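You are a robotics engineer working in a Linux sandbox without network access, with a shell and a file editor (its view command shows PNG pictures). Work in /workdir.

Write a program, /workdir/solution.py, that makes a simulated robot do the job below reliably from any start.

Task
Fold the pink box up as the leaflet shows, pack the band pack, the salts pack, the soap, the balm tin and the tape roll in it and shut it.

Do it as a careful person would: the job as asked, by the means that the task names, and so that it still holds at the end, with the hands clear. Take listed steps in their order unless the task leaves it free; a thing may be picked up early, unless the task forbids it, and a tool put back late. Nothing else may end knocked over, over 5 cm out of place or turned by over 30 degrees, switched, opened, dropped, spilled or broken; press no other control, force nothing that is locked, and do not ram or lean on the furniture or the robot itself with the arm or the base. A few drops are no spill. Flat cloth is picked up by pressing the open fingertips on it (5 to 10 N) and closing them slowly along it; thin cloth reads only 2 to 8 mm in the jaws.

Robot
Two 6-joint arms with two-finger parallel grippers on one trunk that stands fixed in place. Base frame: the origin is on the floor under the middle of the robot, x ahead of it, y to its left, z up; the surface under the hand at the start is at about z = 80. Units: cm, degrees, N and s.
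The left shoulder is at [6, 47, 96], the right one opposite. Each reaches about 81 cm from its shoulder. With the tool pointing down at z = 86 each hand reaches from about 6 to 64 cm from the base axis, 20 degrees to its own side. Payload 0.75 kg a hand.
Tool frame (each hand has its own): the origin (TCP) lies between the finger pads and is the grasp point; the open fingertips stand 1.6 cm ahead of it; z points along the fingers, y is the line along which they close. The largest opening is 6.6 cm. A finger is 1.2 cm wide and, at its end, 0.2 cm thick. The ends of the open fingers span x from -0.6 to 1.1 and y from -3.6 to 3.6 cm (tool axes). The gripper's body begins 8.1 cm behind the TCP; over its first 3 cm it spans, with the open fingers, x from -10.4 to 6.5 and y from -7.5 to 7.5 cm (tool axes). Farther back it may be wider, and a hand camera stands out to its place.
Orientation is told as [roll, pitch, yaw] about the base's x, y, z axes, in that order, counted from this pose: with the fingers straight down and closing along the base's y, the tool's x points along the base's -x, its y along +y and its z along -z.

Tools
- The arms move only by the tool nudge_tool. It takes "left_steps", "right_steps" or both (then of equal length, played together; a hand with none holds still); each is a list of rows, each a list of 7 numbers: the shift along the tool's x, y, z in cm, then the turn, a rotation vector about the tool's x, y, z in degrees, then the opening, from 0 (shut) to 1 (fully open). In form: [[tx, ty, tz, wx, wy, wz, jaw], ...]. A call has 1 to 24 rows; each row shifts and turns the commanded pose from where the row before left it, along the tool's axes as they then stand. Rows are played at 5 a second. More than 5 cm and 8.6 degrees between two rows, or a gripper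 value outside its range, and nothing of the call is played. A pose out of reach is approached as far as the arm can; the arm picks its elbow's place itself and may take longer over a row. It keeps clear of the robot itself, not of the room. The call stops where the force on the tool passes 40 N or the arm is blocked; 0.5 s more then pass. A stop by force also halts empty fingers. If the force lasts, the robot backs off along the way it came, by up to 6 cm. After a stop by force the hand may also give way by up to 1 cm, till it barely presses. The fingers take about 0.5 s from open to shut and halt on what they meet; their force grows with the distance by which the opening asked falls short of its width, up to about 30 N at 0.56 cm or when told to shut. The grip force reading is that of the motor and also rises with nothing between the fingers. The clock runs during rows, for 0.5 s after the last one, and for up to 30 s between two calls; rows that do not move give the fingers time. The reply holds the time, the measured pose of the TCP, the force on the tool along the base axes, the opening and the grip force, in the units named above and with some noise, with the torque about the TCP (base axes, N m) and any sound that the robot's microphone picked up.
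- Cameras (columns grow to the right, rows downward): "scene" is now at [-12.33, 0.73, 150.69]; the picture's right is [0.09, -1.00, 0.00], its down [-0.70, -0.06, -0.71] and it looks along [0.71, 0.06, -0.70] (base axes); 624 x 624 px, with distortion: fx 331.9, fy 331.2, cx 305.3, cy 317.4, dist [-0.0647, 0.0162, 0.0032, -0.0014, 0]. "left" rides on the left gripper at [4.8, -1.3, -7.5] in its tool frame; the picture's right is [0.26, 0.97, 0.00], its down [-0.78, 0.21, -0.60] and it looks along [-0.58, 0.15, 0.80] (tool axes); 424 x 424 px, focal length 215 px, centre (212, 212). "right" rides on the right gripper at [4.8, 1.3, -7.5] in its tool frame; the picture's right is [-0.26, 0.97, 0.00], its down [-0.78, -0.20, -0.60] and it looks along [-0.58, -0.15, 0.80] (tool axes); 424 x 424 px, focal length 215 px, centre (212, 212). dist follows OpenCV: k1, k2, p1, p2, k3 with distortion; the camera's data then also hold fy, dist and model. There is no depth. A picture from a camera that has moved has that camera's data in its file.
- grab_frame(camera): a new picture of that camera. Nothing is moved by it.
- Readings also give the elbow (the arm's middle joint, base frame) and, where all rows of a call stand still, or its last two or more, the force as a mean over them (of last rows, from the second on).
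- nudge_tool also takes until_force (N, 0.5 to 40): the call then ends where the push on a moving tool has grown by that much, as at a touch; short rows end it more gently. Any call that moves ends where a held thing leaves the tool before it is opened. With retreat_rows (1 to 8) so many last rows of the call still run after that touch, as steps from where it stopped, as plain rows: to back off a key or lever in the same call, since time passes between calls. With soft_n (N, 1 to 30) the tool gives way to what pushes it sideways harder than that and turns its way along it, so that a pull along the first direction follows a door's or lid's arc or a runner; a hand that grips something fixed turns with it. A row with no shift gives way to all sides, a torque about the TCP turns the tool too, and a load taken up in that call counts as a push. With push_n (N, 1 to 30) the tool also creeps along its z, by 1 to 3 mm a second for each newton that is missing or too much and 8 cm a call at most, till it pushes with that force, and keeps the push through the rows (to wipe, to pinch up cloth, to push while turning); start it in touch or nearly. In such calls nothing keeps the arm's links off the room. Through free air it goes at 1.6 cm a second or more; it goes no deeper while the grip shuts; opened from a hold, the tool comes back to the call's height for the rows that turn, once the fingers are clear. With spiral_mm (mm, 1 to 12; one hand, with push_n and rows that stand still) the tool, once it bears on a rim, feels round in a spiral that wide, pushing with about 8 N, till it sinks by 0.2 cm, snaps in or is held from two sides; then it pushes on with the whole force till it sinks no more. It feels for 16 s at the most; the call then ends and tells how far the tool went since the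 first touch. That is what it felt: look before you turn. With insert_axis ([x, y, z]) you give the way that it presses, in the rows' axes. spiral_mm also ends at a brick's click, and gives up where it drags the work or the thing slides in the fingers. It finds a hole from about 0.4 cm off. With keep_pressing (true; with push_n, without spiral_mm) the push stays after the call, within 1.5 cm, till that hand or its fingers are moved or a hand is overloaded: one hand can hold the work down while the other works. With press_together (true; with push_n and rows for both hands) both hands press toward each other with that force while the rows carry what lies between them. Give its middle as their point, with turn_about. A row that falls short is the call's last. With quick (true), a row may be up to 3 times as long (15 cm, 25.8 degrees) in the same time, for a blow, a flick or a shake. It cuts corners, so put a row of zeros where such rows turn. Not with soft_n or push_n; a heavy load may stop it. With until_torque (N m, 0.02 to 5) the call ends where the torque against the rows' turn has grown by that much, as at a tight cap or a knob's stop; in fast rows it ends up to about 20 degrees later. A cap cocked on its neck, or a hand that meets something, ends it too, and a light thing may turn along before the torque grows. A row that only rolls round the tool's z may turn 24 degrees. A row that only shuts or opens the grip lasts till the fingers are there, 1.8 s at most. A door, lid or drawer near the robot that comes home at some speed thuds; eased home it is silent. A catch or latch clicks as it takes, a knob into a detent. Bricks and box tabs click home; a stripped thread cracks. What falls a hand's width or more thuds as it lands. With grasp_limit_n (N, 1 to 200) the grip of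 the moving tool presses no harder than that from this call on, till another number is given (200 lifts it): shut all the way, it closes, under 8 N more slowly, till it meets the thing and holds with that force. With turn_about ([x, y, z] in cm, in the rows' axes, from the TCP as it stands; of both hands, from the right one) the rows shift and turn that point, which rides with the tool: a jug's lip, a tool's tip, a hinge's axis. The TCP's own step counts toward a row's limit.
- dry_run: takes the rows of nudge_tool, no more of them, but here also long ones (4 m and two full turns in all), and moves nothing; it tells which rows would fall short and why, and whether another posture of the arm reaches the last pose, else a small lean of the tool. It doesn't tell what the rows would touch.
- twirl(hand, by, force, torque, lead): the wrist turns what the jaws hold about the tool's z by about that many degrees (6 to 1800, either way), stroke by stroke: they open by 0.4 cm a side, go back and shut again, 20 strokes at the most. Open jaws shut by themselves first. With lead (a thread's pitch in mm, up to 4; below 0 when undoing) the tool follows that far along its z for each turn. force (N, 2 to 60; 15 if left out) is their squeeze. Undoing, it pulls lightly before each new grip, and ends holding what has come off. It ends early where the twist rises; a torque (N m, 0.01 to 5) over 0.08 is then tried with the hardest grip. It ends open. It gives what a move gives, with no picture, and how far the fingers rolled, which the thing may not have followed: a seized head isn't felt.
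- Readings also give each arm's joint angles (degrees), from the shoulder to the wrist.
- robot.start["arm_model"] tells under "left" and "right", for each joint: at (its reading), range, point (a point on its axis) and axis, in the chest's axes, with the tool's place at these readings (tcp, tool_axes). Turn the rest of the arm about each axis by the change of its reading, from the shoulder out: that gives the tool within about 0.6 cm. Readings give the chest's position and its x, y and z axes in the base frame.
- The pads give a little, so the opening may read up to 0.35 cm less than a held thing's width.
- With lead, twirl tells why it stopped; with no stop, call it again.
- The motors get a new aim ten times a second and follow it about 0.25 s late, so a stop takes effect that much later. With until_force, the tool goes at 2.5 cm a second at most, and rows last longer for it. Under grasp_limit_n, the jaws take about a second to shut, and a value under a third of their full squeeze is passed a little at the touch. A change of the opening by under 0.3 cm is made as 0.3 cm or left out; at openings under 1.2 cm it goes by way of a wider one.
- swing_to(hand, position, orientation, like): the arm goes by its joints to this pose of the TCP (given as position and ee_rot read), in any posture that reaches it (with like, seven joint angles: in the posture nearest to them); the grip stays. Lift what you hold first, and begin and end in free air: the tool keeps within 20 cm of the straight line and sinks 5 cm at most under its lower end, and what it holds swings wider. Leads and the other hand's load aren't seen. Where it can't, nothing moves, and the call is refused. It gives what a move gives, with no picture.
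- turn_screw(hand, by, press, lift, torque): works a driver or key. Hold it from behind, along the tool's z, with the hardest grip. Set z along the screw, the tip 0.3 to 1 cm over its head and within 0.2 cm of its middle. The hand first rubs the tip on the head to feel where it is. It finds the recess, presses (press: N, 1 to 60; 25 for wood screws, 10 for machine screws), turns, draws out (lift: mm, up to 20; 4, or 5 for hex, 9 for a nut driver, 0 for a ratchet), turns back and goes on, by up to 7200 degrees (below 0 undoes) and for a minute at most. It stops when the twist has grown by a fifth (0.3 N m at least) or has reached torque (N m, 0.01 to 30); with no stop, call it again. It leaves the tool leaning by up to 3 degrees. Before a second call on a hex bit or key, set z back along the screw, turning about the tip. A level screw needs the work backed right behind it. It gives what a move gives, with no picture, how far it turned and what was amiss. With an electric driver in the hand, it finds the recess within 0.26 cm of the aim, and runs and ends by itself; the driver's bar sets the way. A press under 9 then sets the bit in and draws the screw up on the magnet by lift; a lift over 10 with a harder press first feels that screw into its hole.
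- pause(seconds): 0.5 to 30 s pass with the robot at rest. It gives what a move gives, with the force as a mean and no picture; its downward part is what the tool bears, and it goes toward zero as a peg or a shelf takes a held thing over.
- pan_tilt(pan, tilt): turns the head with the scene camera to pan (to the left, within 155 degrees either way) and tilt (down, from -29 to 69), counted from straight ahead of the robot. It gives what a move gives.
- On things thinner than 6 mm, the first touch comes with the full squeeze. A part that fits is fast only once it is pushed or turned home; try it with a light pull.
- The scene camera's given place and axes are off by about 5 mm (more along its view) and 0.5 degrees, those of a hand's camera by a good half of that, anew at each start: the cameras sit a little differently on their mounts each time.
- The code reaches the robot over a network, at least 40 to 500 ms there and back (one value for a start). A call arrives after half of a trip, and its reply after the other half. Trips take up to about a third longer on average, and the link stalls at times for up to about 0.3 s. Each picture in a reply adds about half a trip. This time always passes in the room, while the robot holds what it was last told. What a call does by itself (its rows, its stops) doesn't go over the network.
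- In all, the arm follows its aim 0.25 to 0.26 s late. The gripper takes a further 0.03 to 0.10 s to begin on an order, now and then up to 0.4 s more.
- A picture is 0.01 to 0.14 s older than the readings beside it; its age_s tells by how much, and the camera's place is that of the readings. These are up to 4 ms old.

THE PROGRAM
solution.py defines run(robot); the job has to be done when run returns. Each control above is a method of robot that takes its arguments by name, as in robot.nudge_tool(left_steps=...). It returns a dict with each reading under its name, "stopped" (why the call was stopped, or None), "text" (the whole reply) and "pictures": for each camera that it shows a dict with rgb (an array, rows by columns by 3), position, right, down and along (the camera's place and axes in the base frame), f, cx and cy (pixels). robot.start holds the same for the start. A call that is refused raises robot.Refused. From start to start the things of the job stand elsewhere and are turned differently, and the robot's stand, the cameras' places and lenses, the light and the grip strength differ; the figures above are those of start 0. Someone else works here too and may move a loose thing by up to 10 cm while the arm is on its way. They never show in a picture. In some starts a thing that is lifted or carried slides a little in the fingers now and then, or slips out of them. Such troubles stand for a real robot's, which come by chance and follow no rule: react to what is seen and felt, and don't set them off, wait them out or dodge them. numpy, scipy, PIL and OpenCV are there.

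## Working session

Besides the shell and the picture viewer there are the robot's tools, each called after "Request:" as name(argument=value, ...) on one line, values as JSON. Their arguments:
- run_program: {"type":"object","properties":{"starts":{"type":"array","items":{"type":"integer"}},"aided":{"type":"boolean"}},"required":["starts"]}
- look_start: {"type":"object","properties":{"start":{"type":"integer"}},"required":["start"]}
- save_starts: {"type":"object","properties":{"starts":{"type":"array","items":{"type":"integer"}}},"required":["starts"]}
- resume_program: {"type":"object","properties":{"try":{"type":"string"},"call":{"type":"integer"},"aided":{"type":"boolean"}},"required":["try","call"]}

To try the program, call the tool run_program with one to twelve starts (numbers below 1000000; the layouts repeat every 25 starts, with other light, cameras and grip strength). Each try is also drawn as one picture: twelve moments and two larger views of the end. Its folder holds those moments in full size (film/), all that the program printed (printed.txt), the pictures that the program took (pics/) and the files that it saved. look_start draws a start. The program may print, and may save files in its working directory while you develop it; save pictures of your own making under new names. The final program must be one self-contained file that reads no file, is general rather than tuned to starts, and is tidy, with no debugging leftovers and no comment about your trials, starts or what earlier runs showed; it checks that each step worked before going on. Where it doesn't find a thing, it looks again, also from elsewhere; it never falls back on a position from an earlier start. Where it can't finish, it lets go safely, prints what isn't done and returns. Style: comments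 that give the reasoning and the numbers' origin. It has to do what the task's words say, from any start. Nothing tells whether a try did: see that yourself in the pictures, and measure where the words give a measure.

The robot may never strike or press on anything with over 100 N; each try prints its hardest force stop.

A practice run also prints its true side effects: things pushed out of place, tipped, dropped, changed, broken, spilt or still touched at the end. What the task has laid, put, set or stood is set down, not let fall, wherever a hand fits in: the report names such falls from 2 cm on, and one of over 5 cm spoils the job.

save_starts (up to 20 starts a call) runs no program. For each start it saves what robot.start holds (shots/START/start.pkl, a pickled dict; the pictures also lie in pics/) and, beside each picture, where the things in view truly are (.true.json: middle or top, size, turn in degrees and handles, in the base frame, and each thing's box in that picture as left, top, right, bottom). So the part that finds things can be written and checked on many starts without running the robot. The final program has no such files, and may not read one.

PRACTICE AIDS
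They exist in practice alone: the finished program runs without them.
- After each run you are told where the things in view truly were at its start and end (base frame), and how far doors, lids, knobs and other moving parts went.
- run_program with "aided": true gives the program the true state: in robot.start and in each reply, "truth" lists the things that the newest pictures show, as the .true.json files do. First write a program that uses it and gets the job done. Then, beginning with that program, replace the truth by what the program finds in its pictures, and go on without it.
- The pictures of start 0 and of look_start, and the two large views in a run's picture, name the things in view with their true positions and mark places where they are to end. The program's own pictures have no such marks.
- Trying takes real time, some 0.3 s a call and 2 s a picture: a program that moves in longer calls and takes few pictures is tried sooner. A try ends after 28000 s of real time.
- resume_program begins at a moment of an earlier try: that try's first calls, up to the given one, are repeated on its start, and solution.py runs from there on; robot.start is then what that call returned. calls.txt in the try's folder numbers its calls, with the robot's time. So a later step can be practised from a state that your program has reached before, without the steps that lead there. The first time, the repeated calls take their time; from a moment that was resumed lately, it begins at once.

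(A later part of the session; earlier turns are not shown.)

```bash
cd /workdir && ls && wc -l src/*.py && cat sec.sh tl.sh mk.sh && cat final.py
```

```text
__pycache__
dev.py
e.py
ed.py
f.py
final.py
fl.py
flat.sh
geo.py
idn.py
last.sh
lastn.sh
lay.py
lk.py
lr.py
mk.sh
mont.py
pics
plot.py
rect.py
rect2.py
runs
sec.sh
seq.py
shots
solution.py
src
src_ctx10
src_ctx11
src_ctx12
src_ctx13
src_ctx14
src_ctx15
src_ctx7
src_ctx9
start0
t1.py
t2.py
t_bare.py
t_d2.py
t_delta.py
t_force.py
t_g2.py
t_look.py
t_m.py
t_mount.py
t_mount2.py
t_mount3.py
t_r.py
t_reach.py
t_reach2.py
t_rep.py
t_sim.py
tl.sh
v
zerr.py
    59 src/00_head.py
   329 src/10_arm.py
   111 src/20_model.py
   356 src/30_vision.py
   141 src/35_goods.py
   138 src/40_moves.py
    32 src/45_look.py
   487 src/50_job.py
   205 src/55_pack.py
   130 src/57_lid.py
    78 src/58_main.py
    16 src/60_run.py
    22 src/dbg.py
    96 src/dev_job.py
    20 src/e1.py
    19 src/e2.py
    23 src/e3.py
    58 src/exp_base.py
    46 src/kin.py
    33 src/lib0.py
    24 src/x1.py
    36 src/x10.py
    10 src/x11.py
    28 src/x12.py
    28 src/x13.py
    28 src/x13_lid_ok.py
    33 src/x14.py
    37 src/x15.py
     4 src/x16.py
    37 src/x17.py
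    45 src/x2.py
    11 src/x20.py
    15 src/x21.py
    33 src/x22.py
    14 src/x23.py
     3 src/x24.py
     9 src/x25.py
    34 src/x3.py
    12 src/x4.py
     6 src/x5.py
    25 src/x6.py
    19 src/x7.py
    36 src/x8.py
    11 src/x9.py
  2937 total
# sec.sh run_start fromlabel nlines
sed -n "/saved $2 /,\$p" /workdir/runs/$1/printed.txt | grep -v '^ *$' | sed -E 's/ +/ /g; s/\| ERR/E/; s/stopped in //; s/the force on the tool passed its limit at//; s/\(the readings.*//; s/; the commanded.*//; s/ (top|inner)=(-?[0-9]|8[3-9]|9[0-6])\b//g' | cut -c1-150 | sed -n "2,$3p"
# tl.sh run pattern n
sed -n "/$2/,\$p" /workdir/runs/$1*/printed.txt | grep -v '^ *$' | sed -E 's/ +/ /g; s/\| ERR/E/; s/stopped in //; s/the force on the tool passed its limit at//; s/\(the readings.*//; s/; the commanded.*//; s/ (back|front)E[-+]=[-0-9]+//g' | cut -c1-150 | head -$3
cd /workdir; cat src/[0-5]*.py src/dbg.py src/dev_job.py src/$1.py > solution.py; echo "TO = '${2:-shut}'" >> solution.py; python3 -m py_compile solution.py
import glob,re,py_compile
s=''.join(open(f).read() for f in sorted(glob.glob('/workdir/src/[0-6]*.py')))
s=re.sub(r'(?m)^ *self\.(trace|looked)\(.*\n','',s)
s=re.sub(r'\n{4,}','\n\n\n',s)
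open('/workdir/solution.py','w').write(s); py_compile.compile('/workdir/solution.py',doraise=True); print(s.count('\n'),'lines')
```

```bash
cd /workdir && cat src/55_pack.py
```

```text
    # ------------------------------------------------------------ packing

    def stand_back(self):
        """Take the left hand out of the head's view and the right hand's way."""
        self.left.travel(Pose(self.box.at(-2, 10, 16), self.box.R @ DOWN, OPEN), CLEAR)

    def search(self, good):
        """Look for a thing with the head, and then with each hand from above the box and the bench."""
        self.stand_back()
        if good.find(self.view()):
            return
        for arm, y in ((self.left, self.box.p[1]), (self.left, 6), (self.right, -14), (self.right, -28)):
            for x in (32, 44):
                arm.travel(Pose([x, y, TABLE + 16], DOWN, OPEN), TABLE + 16)
                seen = good.find(self.view(arm))
                if seen or x == 44 and arm is self.right:
                    self.right.travel(PARKED, TABLE + 16)
                if seen:
                    return
            self.stand_back()
        raise Trouble("the %s is nowhere to be seen" % good.name)

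    def roomiest(self, good):
        """The side from which the fingers have most room round a thing that has fallen into the box."""
        def room(side):
            tips = good.p + np.outer((-OPEN / 2, OPEN / 2), turn(Z, side) @ Y)
            gaps = [(np.abs((tips - other.p) @ turn(Z, other.yaw)) - other.size / 2)[:, :2].max(1).min()
                    for other in self.goods if other is not good and other.p is not None]
            return min(gaps + [self.from_walls(tip) - 0.5 for tip in tips])
        return max(range(90, 270, 15), key=room)

    def from_walls(self, p):
        return (vec(HALF_X, 7.3) - np.abs((p - self.box.p) @ self.box.R)[:2]).min()

    def way_to_hold(self, arm, good, place, steepest, skew):
        """Side and least lean with which the arm gets at a thing, and also at a place for it.

        The hand may be turned toward the shoulder by skew; the jaws then turn the thing square.
        """
        home = bearing(arm.chain.shoulder - good.p)
        along = good.yaw if not good.round else self.roomiest(good) if self.from_walls(good.p) > 0 else home
        off = wrap(along - home, 180)
        side = home + off - np.clip(off, -skew, skew)
        for lean in range(0, steepest + 1, 5):
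            for s in (side, side + 180)[:2 if lean == 0 else 1]:
                poses = good.held(good.p, s, lean), good.held(*place, lean)
                if all(arm.ease([pose.but(3 * Z), pose], elbow=33) > 0 for pose in poses):
                    return s, lean
        return None

    def pick(self, arm, good, side, lean):
        """Take hold of a thing, unless it is not as it was last seen."""
        pose = good.held(good.p, side, lean, OPEN)
        arm.travel(pose.but(-6.5 * pose.R[:, 2]), CLEAR)
        before, yaw, stance = good.p, good.yaw, good.stance
        if not good.find(self.view(arm), within=14):
            good.p = None
            return False
        turned = 0.0 if good.round else wrap(good.yaw - yaw, 180)
        self.trace("found %s %s %.0f m%.2f side %.0f lean %d %s" % (good.name, good.p, good.yaw, good.misfit, side, lean, "EDGE" * (good.stance is not FLAT)), arm)
        if np.linalg.norm((good.p - before)[:2]) > 3 or abs(turned) > 15 or good.stance is not stance:
            return False
        pose = good.held(good.p, side + turned, lean, min(OPEN, good.size[1] + 1.8))
        arm.move(pose.but(-3.2 * pose.R[:, 2]), speed=8)
        arm.settle(0.15, 2)
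        good.handled = True
        # A hand that stays high has a fingertip on top of something.
        if arm.move(pose, speed=5) and arm.pose().tip[2] < pose.tip[2] + 0.9:
            # Far out, the arm may sink a centimetre past its aim.
            arm.settle(0.35, 3, free=False)
            self.trace("around", arm)
            arm.move(pose.but(gap=0), rest=6, grasp_limit_n=GENTLE)
            self.trace("gripped", arm)
            if self.holds(arm, good):
                return True
        arm.grip(pose.gap)
        arm.move(arm.goal.but(-7 * pose.R[:, 2]))
        return False

    @staticmethod
    def holds(arm, good):
        return abs(arm.width - good.size[1] + 0.1) < 0.55 and arm.reply[arm.name + "_finger_force"] > 2.5

    def lay_flat(self, arm, good):
        """Tip what the hand holds on edge past its point of balance (31 degrees at most), and let it sink."""
        held, across = arm.goal, turn(Z, good.yaw) @ Y

        def tipped(way):
            T, foot = turn(np.cross(Z, way * across), 42), good.p + way * good.size[1] / 2 * across
            return held.but(tip=foot + T @ (held.tip - foot) + 0.2 * Z, R=T @ held.R)

        # Tipped the first way, the tin comes to lie with its label up.
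        end = tipped(max((-1, 1), key=lambda way: min(0, arm.ease([held, tipped(way)]))))
        arm.move(held.toward(end, 0.5).but(0.5 * Z), end, speed=5)
        arm.move(arm.goal.but(gap=good.size[1] + 2.4), speed=3, rest=2)
        arm.move(arm.goal.but(-7 * arm.goal.R[:, 2]), speed=6)
        self.trace("laid flat", arm)
        good.p = None

    def carry(self, arm, good, pose):
        """Bring what the hand holds to a pose, going on after a stop for as long as it is held."""
        good.p, good.set_down = None, False
        for _ in range(3):
            try:
                return arm.travel(pose, TABLE + CARRY + 1, 18, carrying=True)
            except Trouble:
                if not self.holds(arm, good):
                    raise Trouble("the %s slipped out" % good.name) from None

    def put(self, arm, good, p, side, lean):
        """Set down what the hand holds. It is pushed a millimetre home, so that it cannot drop."""
        pose = good.held(p, side, lean)
        if not (arm.move(pose.but(CARRY * Z), pose.but(1.2 * Z), speed=8, carrying=True) and self.holds(arm, good)):
            raise Trouble("the %s did not get to its place" % good.name)
        arm.settle(0.2, 1, free=False)
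        arm.move(pose.but(-0.1 * Z), speed=4, rest=2)
        self.trace("down", arm)
        arm.move(arm.goal.but(gap=good.size[1] + 0.8), rest=2)
        arm.move(arm.goal.but(-3.5 * pose.R[:, 2]), arm.goal.but(-8.5 * pose.R[:, 2]))
        arm.grip(OPEN)
        good.p, good.yaw, good.set_down = p, side, True

    def is_in(self, good, within):
        """Whether a thing lies flat near its slot, clear of where the wings and the flap will come."""
        if good.p is None or good.stance is not FLAT:
            return False
        x, y, _ = ((good.corners(FLAT) @ turn(Z, good.yaw).T + good.p - self.box.p) @ self.box.R).T
        return (np.abs(x).max() < 9.9 and -6.3 < y.min() and y.max() < 7.6
                and np.linalg.norm(good.p - self.box.at(*good.slot, CARD)) < within)

    def stow(self, good, lean):
        """Carry what the left hand holds to its slot."""
        arm = self.left
        # A flatter hand would meet the near wall, so the thing may come down on an edge first.
        upright = min(lean, 25 if good.slot[0] < -5 else 30)

        def slot():
            return self.box.at(*good.slot, CARD + good.size[0] / 2 * sin(lean - upright)), self.box.yaw + 180

        self.carry(arm, good, good.held(*slot(), upright).but((CARRY + 2) * Z))
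        self.look(arm)
        self.put(arm, good, *slot(), upright)
        if not good.find(self.view(arm), within=4):
            good.p = None
        self.trace("packed %s %s" % (self.is_in(good, 1.4), good.p is not None and (good.p - self.box.p) @ self.box.R))

    def pack(self, good, within):
        """What the left hand cannot reach, the right one brings to the bench before the box."""
        left, right = self.left, self.right
        for attempt in range(8):
            if good.p is None:
                self.search(good)
            # What has slipped into its place is still taken up and set down, if the fingers get at it.
            if self.is_in(good, within + 0.3 * max(0, attempt - 2)) and (good.set_down or attempt > 5):
                return
            slot, spot = (self.box.at(*good.slot, CARD), self.box.yaw + 180), (self.handover, -110.0)
            # From a lean of 30 degrees on, the right gripper would brush the timer behind the tray.
            choices = [(left, slot, 30, 0), (right, spot, 20, 0), (right, spot, 25, 14),
                       (left, slot, 40, 22), (right, spot, 45, 22)]
            if self.handover[1] > self.box.at(0, FRONT_Y)[1] - 6:
                del choices[1:3]    # there is little room between the tray and the box
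            for arm, *choice in choices:
                way = self.way_to_hold(arm, good, *choice)
                if way:
                    break
            else:
                raise Trouble("the %s is out of reach" % good.name)
            if arm is right:
                self.stand_back()
            if self.pick(arm, good, *way):
                if good.stance is not FLAT:
                    self.lay_flat(arm, good)
                elif arm is left:
                    self.stow(good, way[1])
                else:
                    self.carry(right, good, good.held(*spot, way[1]).but(CARRY * Z))
                    self.put(right, good, *spot, way[1])
            if arm is right:
                right.travel(PARKED, TABLE + 14)
        raise Trouble("the %s could not be packed" % good.name)

    def pack_all(self):
        if self.handover is None:
            self.stand_back()
            view = self.view()
            for good in self.goods:
                if not good.find(view):
                    self.search(good)
                self.trace("seen %s %s %.0f" % (good.name, good.p, good.yaw))
            # The tray ends within 7 cm of the goods' middles.
            x, y, _ = np.array([good.p for good in self.goods]).T
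            self.handover = vec(max(36, x.min() + 2), min(max(2, y.max() + 11), self.box.at(0, FRONT_Y)[1] - 5), TABLE)
        for good in self.goods:
            self.pack(good, 1.4)
        # One thing may have knocked another out of its place.
        self.left.travel(Pose(self.box.at(0, 0, 13), self.box.R @ DOWN, OPEN), CLEAR)
        view = self.view(self.left)
        for good in self.goods:
            if not good.find(view, within=4):
                good.p = None
            self.trace("check %s %s %.2f" % (self.is_in(good, 3), good.stance, good.misfit))
        for good in self.goods:
            self.pack(good, 3.0)
```

```bash
cd /workdir && cat src/58_main.py src/60_run.py src/57_lid.py
```

```text
    # ------------------------------------------------------------ the whole job

    def let_go(self):
        """Set down what the hands carry, open them and draw them clear."""
        for arm in (self.right, self.left):
            try:
                if any(good.handled and good.p is None and self.holds(arm, good) for good in self.goods):
                    arm.move(arm.goal.but(Z * (TABLE + 1.2 - arm.goal.tip[2])), speed=5, until_force=20)
                if arm.goal.tip[2] < TABLE + 22:
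                    slack = arm.goal.but(0.5 * Z, gap=min(OPEN, arm.width + 1.5), press=0.0, squeeze=0.0)
                    arm.move(slack, speed=3, rest=2)
                    arm.move(slack.but(-7 * slack.R[:, 2]), speed=6)
                arm.grip(OPEN)
                if arm is self.right:
                    arm.travel(PARKED, TABLE + 14)
            except (Trouble, self.robot.Refused) as trouble:
                print("Letting go: %s." % trouble)

    def bring(self, x, y):
        """Set the box square at a place, unless it is there. That also rights its near side."""
        for attempt in range(2):
            off = max(abs(self.box.p[0] - x) / 1.2, abs(self.box.p[1] - y) / 1.5, abs(self.box.yaw) / 4)
            if off > 1 or attempt == 0 and self.box.angle["side-"] < 84 and not self.locked:
                self.place(x, y, 0)

    def first_side(self, x, y):
        """The near side goes first, as it makes a handle to move the blank by."""
        tilts = range(-3, 58, 10)
        section = self.across("side-", *self.grasp_for("side-", tilts))
        # The strokes shove the blank some 3 cm away from the robot.
        if self.left.ease([section.pinning(4.5, t, 6, 0) for t in tilts]) < 0 or self.box.p[0] < x - 3:
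            self.drag(x, y, self.box.yaw)
        self.fold("side-", 86, 150, 10)

    def fold_ears(self, end):
        """Ears on a side that leans in would be pushed aside by the front wall, so the side is checked first."""
        if self.box.angle["front ear" + end] < 25 and self.box.angle["side" + end] < 81:
            self.fold("side" + end, 84, 150, 10)
        for ear in ("front ear", "back ear"):
            self.fold_ear(ear + end, 62)

    def steps(self, x, y):
        """The job in the leaflet's order: what is to be done, where the box has to be, and how.

        Far panels are in reach only with the box at x = 39.5. Near ones have to lie on the
        bench, which is sure to reach as near as the blank did. The box is kept to the left
        while its front wall lies flat by the tray, and then comes within the right arm's reach.
        """
        far, near, left, right = 39.5, np.clip(x, 39.5, 44.5), max(22, y + 1.5), max(22, y - 9.5)
        return [
            ("fold up the near side", None, lambda: self.first_side(near, left)),
            ("fold up the far side", (far, left), lambda: self.fold("side+", 86, 150, 10)),
            ("fold in the far ears", (far, left), lambda: self.fold_ears("+")),
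            ("fold in the near ears", (near, left), lambda: self.fold_ears("-")),
            ("crease the front wall's top", (far, left), lambda: self.fold("inner", 68, 160)),
            ("fold up the front wall", (far, left), lambda: (self.fold("front", 38, 88), self.straighten("side+"))),
            ("roll the front wall over", (far, right), self.roll_front),
            ("square the far back ear", (far, right), lambda: self.fold_ear("back ear+", 86)),
            ("fold up the far wing", (far, right), lambda: self.fold("wing+", 93, 172, 8)),
            ("fold up the flap", (far, right), lambda: self.fold("flap", 66, 125, 3)),
            ("square the near back ear", (46.5, right), lambda: self.fold_ear("back ear-", 86)),
            ("fold up the near wing", (46.5, right), lambda: self.fold("wing-", 93, 172, 8)),
            ("pack the goods", (far + 0.5, right), self.pack_all),
            ("shut the lid", None, self.shut)]

    def persist(self, what, place, action):
        """Do a step, and begin it anew if it goes wrong."""
        for _ in range(7):
            try:
                if place:
                    self.bring(*place)
                action()
                return True
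            except (Trouble, self.robot.Refused) as trouble:
                print("Trying to %s: %s." % (what, trouble))
                self.let_go()
        return False


def run(robot):
    job = Job(robot)
    undone = ["fold, pack and shut the box"]
    try:
        job.find_box()
        steps = job.steps(*job.box.p[:2])
        undone = [what for what, _, _ in steps]
        for step in steps:
            if not job.persist(*step):
                break
            undone.pop(0)
    except (Trouble, robot.Refused) as trouble:
        print("Giving up: %s." % trouble)
    print("Not done: %s." % "; ".join(undone) if undone else "The box is folded, packed and shut.")

    # ------------------------------------------------------------ shutting

    def chock(self, y, z):
        """The right hand's open fingertips, as a stop before the front wall."""
        for lean in (40, 44, 48, 52):
            # The gripper's body sinks as the hand leans.
            pose = Pose(self.box.at(LID_GRASP, FRONT_Y, 2.8 + 0.12 * (lean - 40)),
                        self.box.R @ turn(Z, 90) @ turn(Y, -lean) @ DOWN, OPEN)
            if self.right.ease([pose]) > 2:
                break
        return pose.but(self.box.R @ vec(0, y, z))

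    def look_at_lid(self, hinges, behind=12):
        high = LidPoses.corner(self.box.angle["back"], self.box.angle["lid"])[1] + 13
        self.left.travel(LidPoses(self.box).section.pose(behind, max(15, high), 0, OPEN), CLEAR)
        self.look(self.left, hinges)
        return self.box.angle["back"], self.box.angle["lid"]

    def raise_back(self):
        """Swing the lid up by its flap, along the arc that bends the back wall's crease.

        A fresh crease is stiff till it yields, and soft from then on, so the one that yields
        first takes the whole bend. An arc 2 mm too tight would buckle the lid's crease, while
        one too wide just lifts the box's back a little, and the goods' weight bends the right one.
        """
        arm, at, flap = self.left, LidPoses(self.box), self.box.angle["flap"]
        back, lid = self.box.angle["back"], self.box.angle["lid"]
        arm.travel(at.holding(back, lid, flap, 4.0, 6.5), CLEAR)
        arm.move(at.holding(back, lid, flap, 4.0), speed=6)
        arm.settle(0.3, 2)
        arm.move(at.holding(back, lid, flap), rest=3, grasp_limit_n=12)
        self.trace("flap held")
        arc = [(6, 6), (12, 10)] + [(b, 10) for b in range(20, 71, 10)]
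        path = [at.holding(b, l, flap).but(self.box.R @ vec(0, 1 - b / 70, np.interp(b, (0, 20, 70), (0, 1.1, 0.6))))
                for b, l in [(back, lid)] + arc if b >= back]
        if arm.move(*path, speed=5):
            arm.wait(8)
            self.trace("back up")
            arm.move(*[at.holding(b, l, flap).but(0.4 * Z) for b, l in ((58, 6), (48, 3), (40, 0))], speed=8)
        arm.grip(4.0)
        arm.move(arm.goal.but(-5 * arm.goal.R[:, 2]))
        self.box.angle.update(back=28, lid=0)

    def push_over(self):
        """Push the back wall up and the lid down, tuck the flap in and press the lid home."""
        arm, at = self.left, LidPoses(self.box)
        back, lid = self.box.angle["back"], self.box.angle["lid"]

        def behind(b, l, **place):
            return at.pushing(b, l, max(-70, b + l - 160), **place)

        way = [behind(back, lid, inset=-5, off=2.5), behind(back, lid, inset=2.1, off=1.2)]
        arm.travel(way[0], TABLE + 20)
        arm.move(way[1], speed=8)
        arm.settle(0.3, 2)
        # The back wall goes first: its crease is the softer, and the push has more leverage on it.
        # The flap's edge swings out between the jaws, and passes only if the push is near its crease.
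        for b, l, inset in ((40, 10, 2.0), (60, 12, 2.0), (76, 16, 2.1), (82, 30, 2.6), (86, 42, 3.2)):
            if b + l > back + lid:
                done = arm.move(behind(b, l, inset=inset), speed=7)
                self.trace("over %d" % (b + l))
                if not done or np.linalg.norm(arm.pose().tip - arm.goal.tip) > 1.5:
                    arm.move(*way[::-1], speed=7)
                    raise Trouble("the lid jams on its way")
                way.append(arm.goal)
        self.right.move(self.chock(-4, 1.2))
        self.right.travel(PARKED, TABLE + 6)
        # To pass the front wall the flap must be bent in by 98 degrees. That is done while the
        # lid is steep, with both fingertips sliding toward the crease, so that the light box
        # is pushed down and not away. Beyond 100 degrees the pinch holds by friction alone.
        high = max(0.0, arm.pose().tip[2] - arm.goal.tip[2])
        done = arm.move(*[at.tucking(*step) for step in (
            (38, self.box.angle["flap"] - 8, 3.3, 3.1), (39, 75, 3.2, 3.0), (41, 90, 3.05, 2.8),
            (44, 105, 2.9, 2.55), (48, 118, 2.75, 2.4), (58, 118, 2.75, 2.4), (68, 118, 2.75, 2.4),
            (77, 114, 2.75, 2.4), (80.5, 110, 2.75, 2.4))], speed=3, rest=2)
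        self.trace("tucked")
        # A flap or wing that has landed on a wall keeps the hand from getting down.
        if not done or arm.pose().tip[2] > arm.goal.tip[2] + high + 0.8:
            arm.move(at.pushing(90, 70, 10, 5.5, 2.75), *way[::-1], speed=6)
            raise Trouble("the flap does not go in")
        # The lid goes on down as the flap is let go, or the flap would lever itself out over the wall.
        arm.move(at.pushing(90, 84.5, 20, 3.5, 2.75, press=2), speed=1.5)
        self.trace("released")
        arm.move(at.pushing(90, 88, 0, 5.0, 2.75, press=2), at.pushing(90, 89, -8, 5.5, 2.75), speed=2)
        self.trace("down")
        self.press_lid(10)
        arm.move(arm.goal.but(14 * Z))

    def press_lid(self, seconds):
        """Held for a while, the creases lose some of the spring that the flap's friction has to bear."""
        arm = self.left
        home = LidPoses(self.box).pushing(90, 90, -10, 5.5, 2.75)
        arm.move(home, speed=2)
        arm.move(home.but(press=4), rest=3)
        arm.wait(seconds)
        self.trace("pressed")
        arm.move(home.but(1.5 * Z), home.but(5 * Z, gap=OPEN), speed=3)

    def close_lid(self):
        right = self.right
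        anywhere = {"back": (0, 75), "lid": (-15, 66), "flap": (10, 110)}
        self.look_at_lid(anywhere if self.box.angle["back"] > 10 else {"flap": (10, 110)})
        right.travel(self.chock(-5, 6.2), TABLE + 9)
        self.look(right)
        right.move(self.chock(-1.8, 0))
        right.settle(0.2, 2)
        right.move(self.chock(-0.3, 0), speed=3)
        back, lid = self.look_at_lid({})
        if back < 18:
            self.raise_back()
            back, lid = self.look_at_lid({"back": (0, 50), "lid": (-6, 50)})
        if back < 12:
            raise Trouble("the back wall does not stay up")
        self.push_over()
        # The rim of the open box looks much like a shut lid, but the goods give it away.
        views = self.view(), self.view(self.left)
        if any(good.find(view, within=5) for good in self.goods for view in views):
            raise Trouble("the lid has sprung open again")
        self.box.angle.update(back=90, lid=90, flap=88)

    def shut(self):
        if self.box.angle["back"] < 82:
            self.close_lid()
        for least in (176.5, 172):
            if sum(self.look_at_lid({"lid": (60, 95)}, -2)) > least:
                return
            self.left.travel(LidPoses(self.box).pushing(90, self.box.angle["lid"], -10, 5.5, 2.75, 2.0), CLEAR)
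            self.press_lid(28)
        raise Trouble("the lid does not stay down")
```

```bash
cd /workdir && cat src/00_head.py src/10_arm.py
```

```text
import math
import re

import cv2
import numpy as np
from scipy.spatial.transform import Rotation

TABLE = 80.0            # height of the bench top, cm
OPEN = 6.6              # largest opening of the jaws, cm
TIP = np.array([0.3, 0.0, 1.6])         # midway between the fingertips, in tool axes
DOWN = np.diag([-1.0, 1.0, -1.0])       # tool axes at orientation [0, 0, 0]
X, Y, Z = np.eye(3)


class Trouble(Exception):
    """A step did not work and cannot be put right."""


# ---------------------------------------------------------------- geometry

def rot(v):
    """Rotation matrix of a rotation vector in radians."""
    a = math.sqrt(v[0] * v[0] + v[1] * v[1] + v[2] * v[2])
    if a < 1e-12:
        return np.eye(3)
    x, y, z = v[0] / a, v[1] / a, v[2] / a
    c, s = math.cos(a), math.sin(a)
    k = 1 - c
    return np.array([[c + x * x * k, x * y * k - z * s, x * z * k + y * s],
                     [x * y * k + z * s, c + y * y * k, y * z * k - x * s],
                     [x * z * k - y * s, y * z * k + x * s, c + z * z * k]])


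def turn(axis, degrees):
    return rot(unit(axis) * math.radians(degrees))


def rotvec(R):
    return Rotation.from_matrix(R).as_rotvec()


def unit(v):
    v = np.asarray(v, float)
    return v / np.linalg.norm(v)


def orthonormal(R):
    u, _, vt = np.linalg.svd(R)
    return u @ vt


def wrap(degrees, period=360.0):
    return (degrees + period / 2) % period - period / 2


def vec(*values):
    return np.array(values, float)


# ---------------------------------------------------------------- the arms

HAND = 21.7                     # cm from the wrist to the fingertips
MOVING = [0, 1, 3, 4, 5, 6]     # the third of the seven listed joints is rigid
STIFFNESS = 100 * vec(140, 280, 240, 30, 50, 20)     # N cm a radian, from pressing on the bench


class Chain:
    """Kinematics of one arm, from robot.start["arm_model"]."""

    def __init__(self, model, chest):
        self.at = np.radians(np.array(model["at"])[MOVING])
        self.range = np.radians(np.array(model["range"])[MOVING])
        self.point = np.array(model["point"])[MOVING] + chest
        self.axis = np.array([unit(model["axis"][j]) for j in MOVING])
        self.tcp = np.array(model["tcp"]) + chest
        self.R = orthonormal(np.array(model["tool_axes"]).T)
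        self.shoulder, elbow, wrist = self.point[[1, 2, 4]]
        self.length = np.linalg.norm(elbow - self.shoulder) + np.linalg.norm(wrist - elbow)
        self.wrist = (wrist - self.tcp) @ self.R        # in tool axes

    def forward(self, q):
        """TCP, tool axes, joint axes and joint places at the joint angles q."""
        R, t = np.eye(3), np.zeros(3)
        axes, points = [], []
        for a, p, d in zip(self.axis, self.point, q - self.at):
            axes.append(R @ a)
            points.append(R @ p + t)
            step = rot(a * d)
            R, t = R @ step, R @ (p - step @ p) + t
        return R @ self.tcp + t, R @ self.R, np.array(axes), np.array(points)

    def inverse(self, p, R, q):
        """Joint angles near q for a pose, and by how much they miss it (cm)."""
        q = q.copy()
        for _ in range(40):
            p1, R1, axes, points = self.forward(q)
            # A turn counts with the 20 cm from the wrist to the TCP.
            miss = np.r_[p - p1, 20 * rotvec(R @ R1.T)]
            if np.abs(miss).max() < 2e-3:
                break
            J = np.vstack([np.cross(axes, p1 - points).T, 20 * axes.T])
            d = np.linalg.solve(J.T @ J + 0.3 * np.eye(6), J.T @ miss)
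            q = np.clip(q + d * min(1, 0.4 / (np.abs(d).max() + 1e-12)), *self.range.T)
        return q, float(np.linalg.norm(miss))


class Pose:
    """The place of the point midway between the fingertips, the tool's axes, the opening (cm).

    press (N) is the push down on the bench; squeeze (cm) is how far the opening that is
    asked for falls short of the true one.
    """

    def __init__(self, tip, R, gap, press=0.0, squeeze=0.0):
        self.tip, self.R, self.gap = np.array(tip, float), R, gap
        self.press, self.squeeze = press, squeeze

    def but(self, shift=0.0, **changes):
        other = Pose(**dict(vars(self), **changes))
        other.tip += shift
        return other

    def toward(self, other, f):
        blend = {k: (1 - f) * v + f * getattr(other, k) for k, v in vars(self).items()}
        return Pose(**dict(blend, R=rot(f * rotvec(other.R @ self.R.T)) @ self.R))


class Arm:
    """One arm, driven in true coordinates.

    Two things stand between a command and the fingertips. Each joint trails its
    command by a dead band, which is learnt from the readings and added ahead of time.
    And each joint's reading is off by a steady angle, which the hand camera measures.
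    """

    def __init__(self, robot, name):
        self.robot, self.name, self.other = robot, name, None
        start = robot.start
        # The arm as the robot reckons it, and as it truly is.
        self.chain, self.body = (Chain(start["arm_model"][name], np.array(start["chest position"])) for _ in "12")
        self.clicks = 0
        self.take(start)
        self.command = self.chain.forward(self.q)[:2]
        self.q_command = self.q.copy()
        self.learnt = np.zeros((2, 6))
        self.adrift = True              # the robot's own command is not known exactly
        self.sights, self.stand = [], np.zeros(3)
        self.twist, self.offset = np.eye(3), np.zeros(3)    # the last sight, beyond what the joints explain
        self.mount = np.zeros(3)        # the camera's true place less its given one, tool axes
        self.finger_scores = {-1: 0.0, 1: 0.0}
        self.goal = self.pose()

    def take(self, reply):
        self.reply = reply
        self.clicks += " ".join(re.findall(r"heard: (.*)", reply["text"])).count("click")
        self.read_p = np.array(reply[self.name + "_position"], float)
        self.read_R = Rotation.from_euler(
            "xyz", reply[self.name + "_ee_rot"], degrees=True).as_matrix() @ DOWN
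        self.width = reply[self.name + "_grip_width"]
        rough = np.radians(np.array(reply[self.name + "_joint angles"])[MOVING])
        self.q = self.chain.inverse(self.read_p, self.read_R, rough)[0]

    def pose(self, q=None):
        """Where the hand truly is, or would be at the readings q."""
        p, R = self.body.forward(self.q if q is None else q)[:2]
        return Pose(p + self.offset + self.twist @ R @ TIP, self.twist @ R, self.width)

    def sight(self, p, R):
        """Take in where the TCP has been seen, and fit the joints' errors to all sights so far.

        A sight is good to about 0.3 cm and 0.4 degrees. Sights err alike, so that many
        count as ten. The last three unknowns are a shift of the whole arm.
        """
        p1, R1, axes, points = self.body.forward(self.q)
        J = np.block([[np.cross(axes, p1 - points).T, np.eye(3)], [axes.T, np.zeros((3, 3))]])
        miss = np.r_[p - p1, rotvec(R @ R1.T)] + J[:, :6] @ (self.chain.at - self.body.at)
        self.sights.append(np.c_[J, miss] / np.repeat([0.3, math.radians(0.4)], 3)[:, None])
        rows = np.vstack(self.sights) * min(1, 10 / len(self.sights)) ** 0.5
        usual = np.r_[np.radians([0.8, 0.3, 0.4, 2.5, 1.3, 3.0]), 0.5, 0.5, 0.5]
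        errors = np.linalg.solve(rows[:, :9].T @ rows[:, :9] + np.diag(usual ** -2), rows[:, :9].T @ rows[:, 9])
        self.body.at, self.stand = self.chain.at - errors[:6], errors[6:]
        p1, R1 = self.body.forward(self.q)[:2]
        self.twist, self.offset = R @ R1.T, p - p1

    def solve(self, pose, q):
        return self.body.inverse(pose.tip - pose.R @ TIP - self.offset, self.twist.T @ pose.R, q)

    def load(self, pose, q):
        """Lead of the command over each joint that makes the pose's push."""
        tcp, R, axes, points = self.chain.forward(q)
        return -pose.press * np.cross(axes, tcp + R @ TIP - points)[:, 2] / STIFFNESS

    def band(self, q):
        """Lead of the command over each joint as it moves down (row 0) or up (row 1).

        Measured in slow steps. The shoulder's friction grows with the arm's reach.
        """
        wrist = self.chain.forward(q)[3][4]
        reach = np.linalg.norm((wrist - self.chain.shoulder)[:2])
        lift = max(0.5, 1.15 + 0.06 * (reach - 38))
        return self.learnt + np.radians([[-0.2, -lift, -0.55, -0.25, -0.3, -0.3],
                                         [0.25, 1.15, 0.45, 0.35, 0.35, 0.3]])

    def plan(self, poses, speed):
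        """Rows that lead through the poses; a row takes 0.2 s and speed is in cm/s."""
        path, last = [], self.goal
        for pose in poses:
            # A turn moves the wrist, 20 cm behind the tips, about 0.35 cm a degree.
            angle = math.degrees(np.linalg.norm(rotvec(pose.R @ last.R.T)))
            way = np.linalg.norm(pose.tip - last.tip)
            n = max(1, math.ceil(max(way, 0.2 * angle) / (0.2 * speed) - 0.01),
                    math.ceil(angle / 6.5), math.ceil(way / 3))
            path += [last.toward(pose, (i + 1) / n) for i in range(n)]
            last = pose
        rows, states = [], []
        # An arm that presses is bent out of the pose, and must not try to get back to it.
        q = self.solve(self.goal, self.q)[0] if self.goal.press else self.q
        p0, R0 = self.command
        lead = self.q_command - q - self.load(self.goal, q)
        rising, turned = self.goal.press > 0 > lead[1], q[1]
        for pose in path:
            q1, miss = self.solve(self.in_reach(pose, 0.15), q)
            if miss > 0.5:
                raise Trouble("a pose is out of the %s arm's reach" % self.name)
            band = self.band(q1)
            moves = np.abs(q1 - q) > math.radians(0.05)
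            lead = np.where(moves, np.where(q1 > q, band[1], band[0]), np.clip(lead, *band))
            if not -math.radians(0.25) < q1[1] - turned < math.radians(0.05):
                rising, turned = q1[1] < turned, q1[1]
            if pose.press > 0:
                # A shoulder at rest would swallow the push, and a rising one, given its
                # whole lead, would lift the fingertip off: both err toward pressing harder.
                lead[1] = band[0, 1] * max(0.25, 1 - pose.press / 13) if rising else band[1, 1]
            q_command = q1 + lead + self.load(pose, q1)
            q = np.where(moves, q1, q)
            p1, R1 = self.chain.forward(q_command)[:2]
            spin = rotvec(R0.T @ R1)
            n = max(math.ceil(np.linalg.norm(p1 - p0) / 4.9),
                    math.ceil(math.degrees(np.linalg.norm(spin)) / 8.5), 1)
            for i in range(n):
                Ri = R0 @ rot(spin * i / n)
                rows.append([float(v) for v in (*(Ri.T @ (p1 - p0) / n), *np.degrees(spin / n),
                                                min(1.0, max(0.0, (pose.gap - pose.squeeze) / OPEN)))])
                states.append((q_command, pose))
            p0, R0 = p1, R1
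        return rows, states

    def posture(self, pose):
        """Joint angles for a pose, with the elbow up and the wrist bent down."""
        q = np.radians([30.0, 25, 95, 0, 55, 30])
        wrist = pose.tip - HAND * pose.R[:, 2]
        pointing = rotvec(Rotation.align_vectors(pose.R[:, 2], -Z)[0].as_matrix())
        for f in (0.0, 0.35, 0.7, 1.0):
            R = rot(f * pointing) @ DOWN
            q = self.solve(Pose(wrist + HAND * R[:, 2], R, 0), q)[0]
        _, R, axes, _ = self.body.forward(q)
        q[5] = math.radians(wrap(math.degrees(q[5] + rotvec(self.twist.T @ pose.R @ R.T) @ axes[5])))
        return self.solve(pose, q)

    def ease(self, poses, elbow=22):
        """Degrees left to the nearest awkward posture along a path; below 0 it is no good.

        Awkward are a joint's stop, an elbow near straight (it then reads 11) and a wrist
        near straight, where the forearm and the hand would have to spin against each other.
        """
        q, miss = self.posture(poses[0])
        least = math.inf
        for pose in poses:
            q, miss = self.solve(pose, q)
            if miss > 0.1:
                return -90 - miss
            a, (low, high) = np.degrees(q), np.degrees(self.chain.range.T)
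            least = min(least, (a - low).min() - 6, (high - a).min() - 6, a[2] - elbow, abs(a[4]) - 14)
        return least

    def in_reach(self, pose, margin):
        """The pose, drawn toward the shoulder by up to 4 cm if the arm is too short for it."""
        wrist = (pose.tip - pose.R @ TIP - self.offset + self.twist.T @ pose.R @ self.chain.wrist
                 - self.chain.shoulder)
        out = np.linalg.norm(wrist[:2])
        short = out - math.sqrt((self.chain.length - margin) ** 2 - wrist[2] ** 2)
        return pose.but(-np.clip(short, 0, 4) / out * wrist * vec(1, 1, 0))

    def travel(self, pose, over, speed=22.0, carrying=False):
        """Go to a pose through free air, with the fingertips at the height over or higher."""
        start = self.goal.but(press=0.0, squeeze=0.0)
        up, down = (self.in_reach(p.but(Z * (over - p.tip[2])), 0.6) if over > p.tip[2] + 0.2 else p
                    for p in (start, pose))
        path = [] if up is start else [up]
        # Friction acts alike both ways: a lead that does not must be an error of the command.
        self.adrift |= np.abs(self.learnt.mean(0)).max() > math.radians(0.65)
        self.learnt = 0.8 * self.learnt         # part of what was learnt holds in one posture only
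        if self.adrift and self.move(up, speed=speed, carrying=carrying):
            self.find_command()
            path = []
        q0, (q1, miss) = self.solve(up, self.q)[0], self.posture(down)
        if miss > 0.1:
            raise Trouble("a pose is out of the %s arm's reach" % self.name)
        # The joints are blended, so that the hand rolls the way its stops allow.
        n = 1 + int(np.abs(q1 - q0).max() / math.radians(20))
        for f in np.arange(1, n) / n:
            path.append(self.in_reach(up.toward(down, f).but(R=self.pose(q0 + f * (q1 - q0)).R), 0.6))
        path += [down] if down is pose else [down, pose]
        if not self.move(*path, speed=speed, carrying=carrying):
            raise Trouble("the %s arm was stopped on its way" % self.name)

    def find_command(self):
        """After a stop, the robot's command lies somewhere within the dead bands.

        Each joint is turned to and fro, which lifts the hand by about 2 cm. What it
        trails by both ways, beyond its band, is the error of the command as reckoned here.
        """
        goal, errors = self.goal, []
        there = vec(1.2, -3.5, 2.2, 1.6, 1.8, 1.6)
        lifted = self.pose(self.solve(goal, self.q)[0] + np.radians(there))
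        self.adrift, self.learnt = False, self.learnt - self.learnt.mean(0)
        for pose, way in ((goal.but(tip=lifted.tip, R=lifted.R), there), (goal, -there)):
            if not self.move(pose, speed=8):
                return
            band = self.band(self.q)
            errors.append(self.q_command - self.q - np.where(way > 0, band[1], band[0]))
        self.q_command = self.q_command - np.mean(errors, axis=0)
        self.command = self.chain.forward(self.q_command)[:2]

    def move(self, *poses, speed=12.0, rest=0, carrying=False, **options):
        """Go through the poses; rest adds so many rows that stand still.

        Returns whether it got through. The robot also stops when a grip goes slack,
        which matters only while it is carrying something.
        """
        rows, states = self.plan(poses, speed)
        rows += [[0.0] * 6 + rows[-1][6:]] * rest
        states += states[-1:] * rest
        for i in range(0, len(rows), 24):
            self.take(self.robot.nudge_tool(**{self.name + "_steps": rows[i:i + 24]}, **options))
            self.q_command, self.goal = states[min(i + 24, len(rows)) - 1]
            self.command = self.chain.forward(self.q_command)[:2]
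            stopped = self.reply["stopped"]
            if stopped or "out of reach" in self.reply["text"]:
                self.halt(self.reply)
                if stopped:
                    # A stop halts both arms, so the other one has to take up its push again.
                    holding = self.other.goal
                    self.other.halt(self.reply)
                    if holding.press:
                        self.other.move(*ramp(self.other.goal, holding, 2))
                slack = re.search(r"row (\d+).*left the tool", stopped or "")
                if carrying or not slack:
                    return False
                left_over = [pose for _, pose in states[i + int(slack.group(1)) - 1:]]
                return self.move(*left_over, speed=speed, **options)
        return True

    def halt(self, reply):
        """The robot has dropped its command and holds where it is."""
        self.take(reply)
        self.q_command, self.adrift = self.q.copy(), True
        self.command = self.chain.forward(self.q)[:2]
        self.goal = self.pose().but(gap=self.goal.gap)

    def settle(self, within=0.08, tries=4, free=True):
        """Close in on the goal, and learn the dead bands on the way.

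        A hand that may not be free would take a touch for friction, so it learns nothing for good.
        """
        known = self.learnt.copy()
        for _ in range(tries):
            now = self.pose()
            angle = np.linalg.norm(rotvec(self.goal.R @ now.R.T))
            if np.linalg.norm(now.tip - self.goal.tip) + 3 * angle < within + 0.02:
                break
            before = self.q
            wanted = self.solve(self.goal, before)[0] - before
            self.move(self.goal)
            band, lead = self.band(self.q), self.q_command - self.q
            for j in np.flatnonzero(np.abs(wanted) > math.radians(0.05)):
                side = int(wanted[j] > 0)
                self.learnt[side, j] += 0.7 * np.clip(lead[j] - band[side, j], -0.01, 0.01)
        if not free:
            self.learnt = known

    def wait(self, seconds):
        self.take(self.robot.pause(seconds=seconds))

    def grip(self, gap, **options):
        return self.move(self.goal.but(gap=gap), **options)
```

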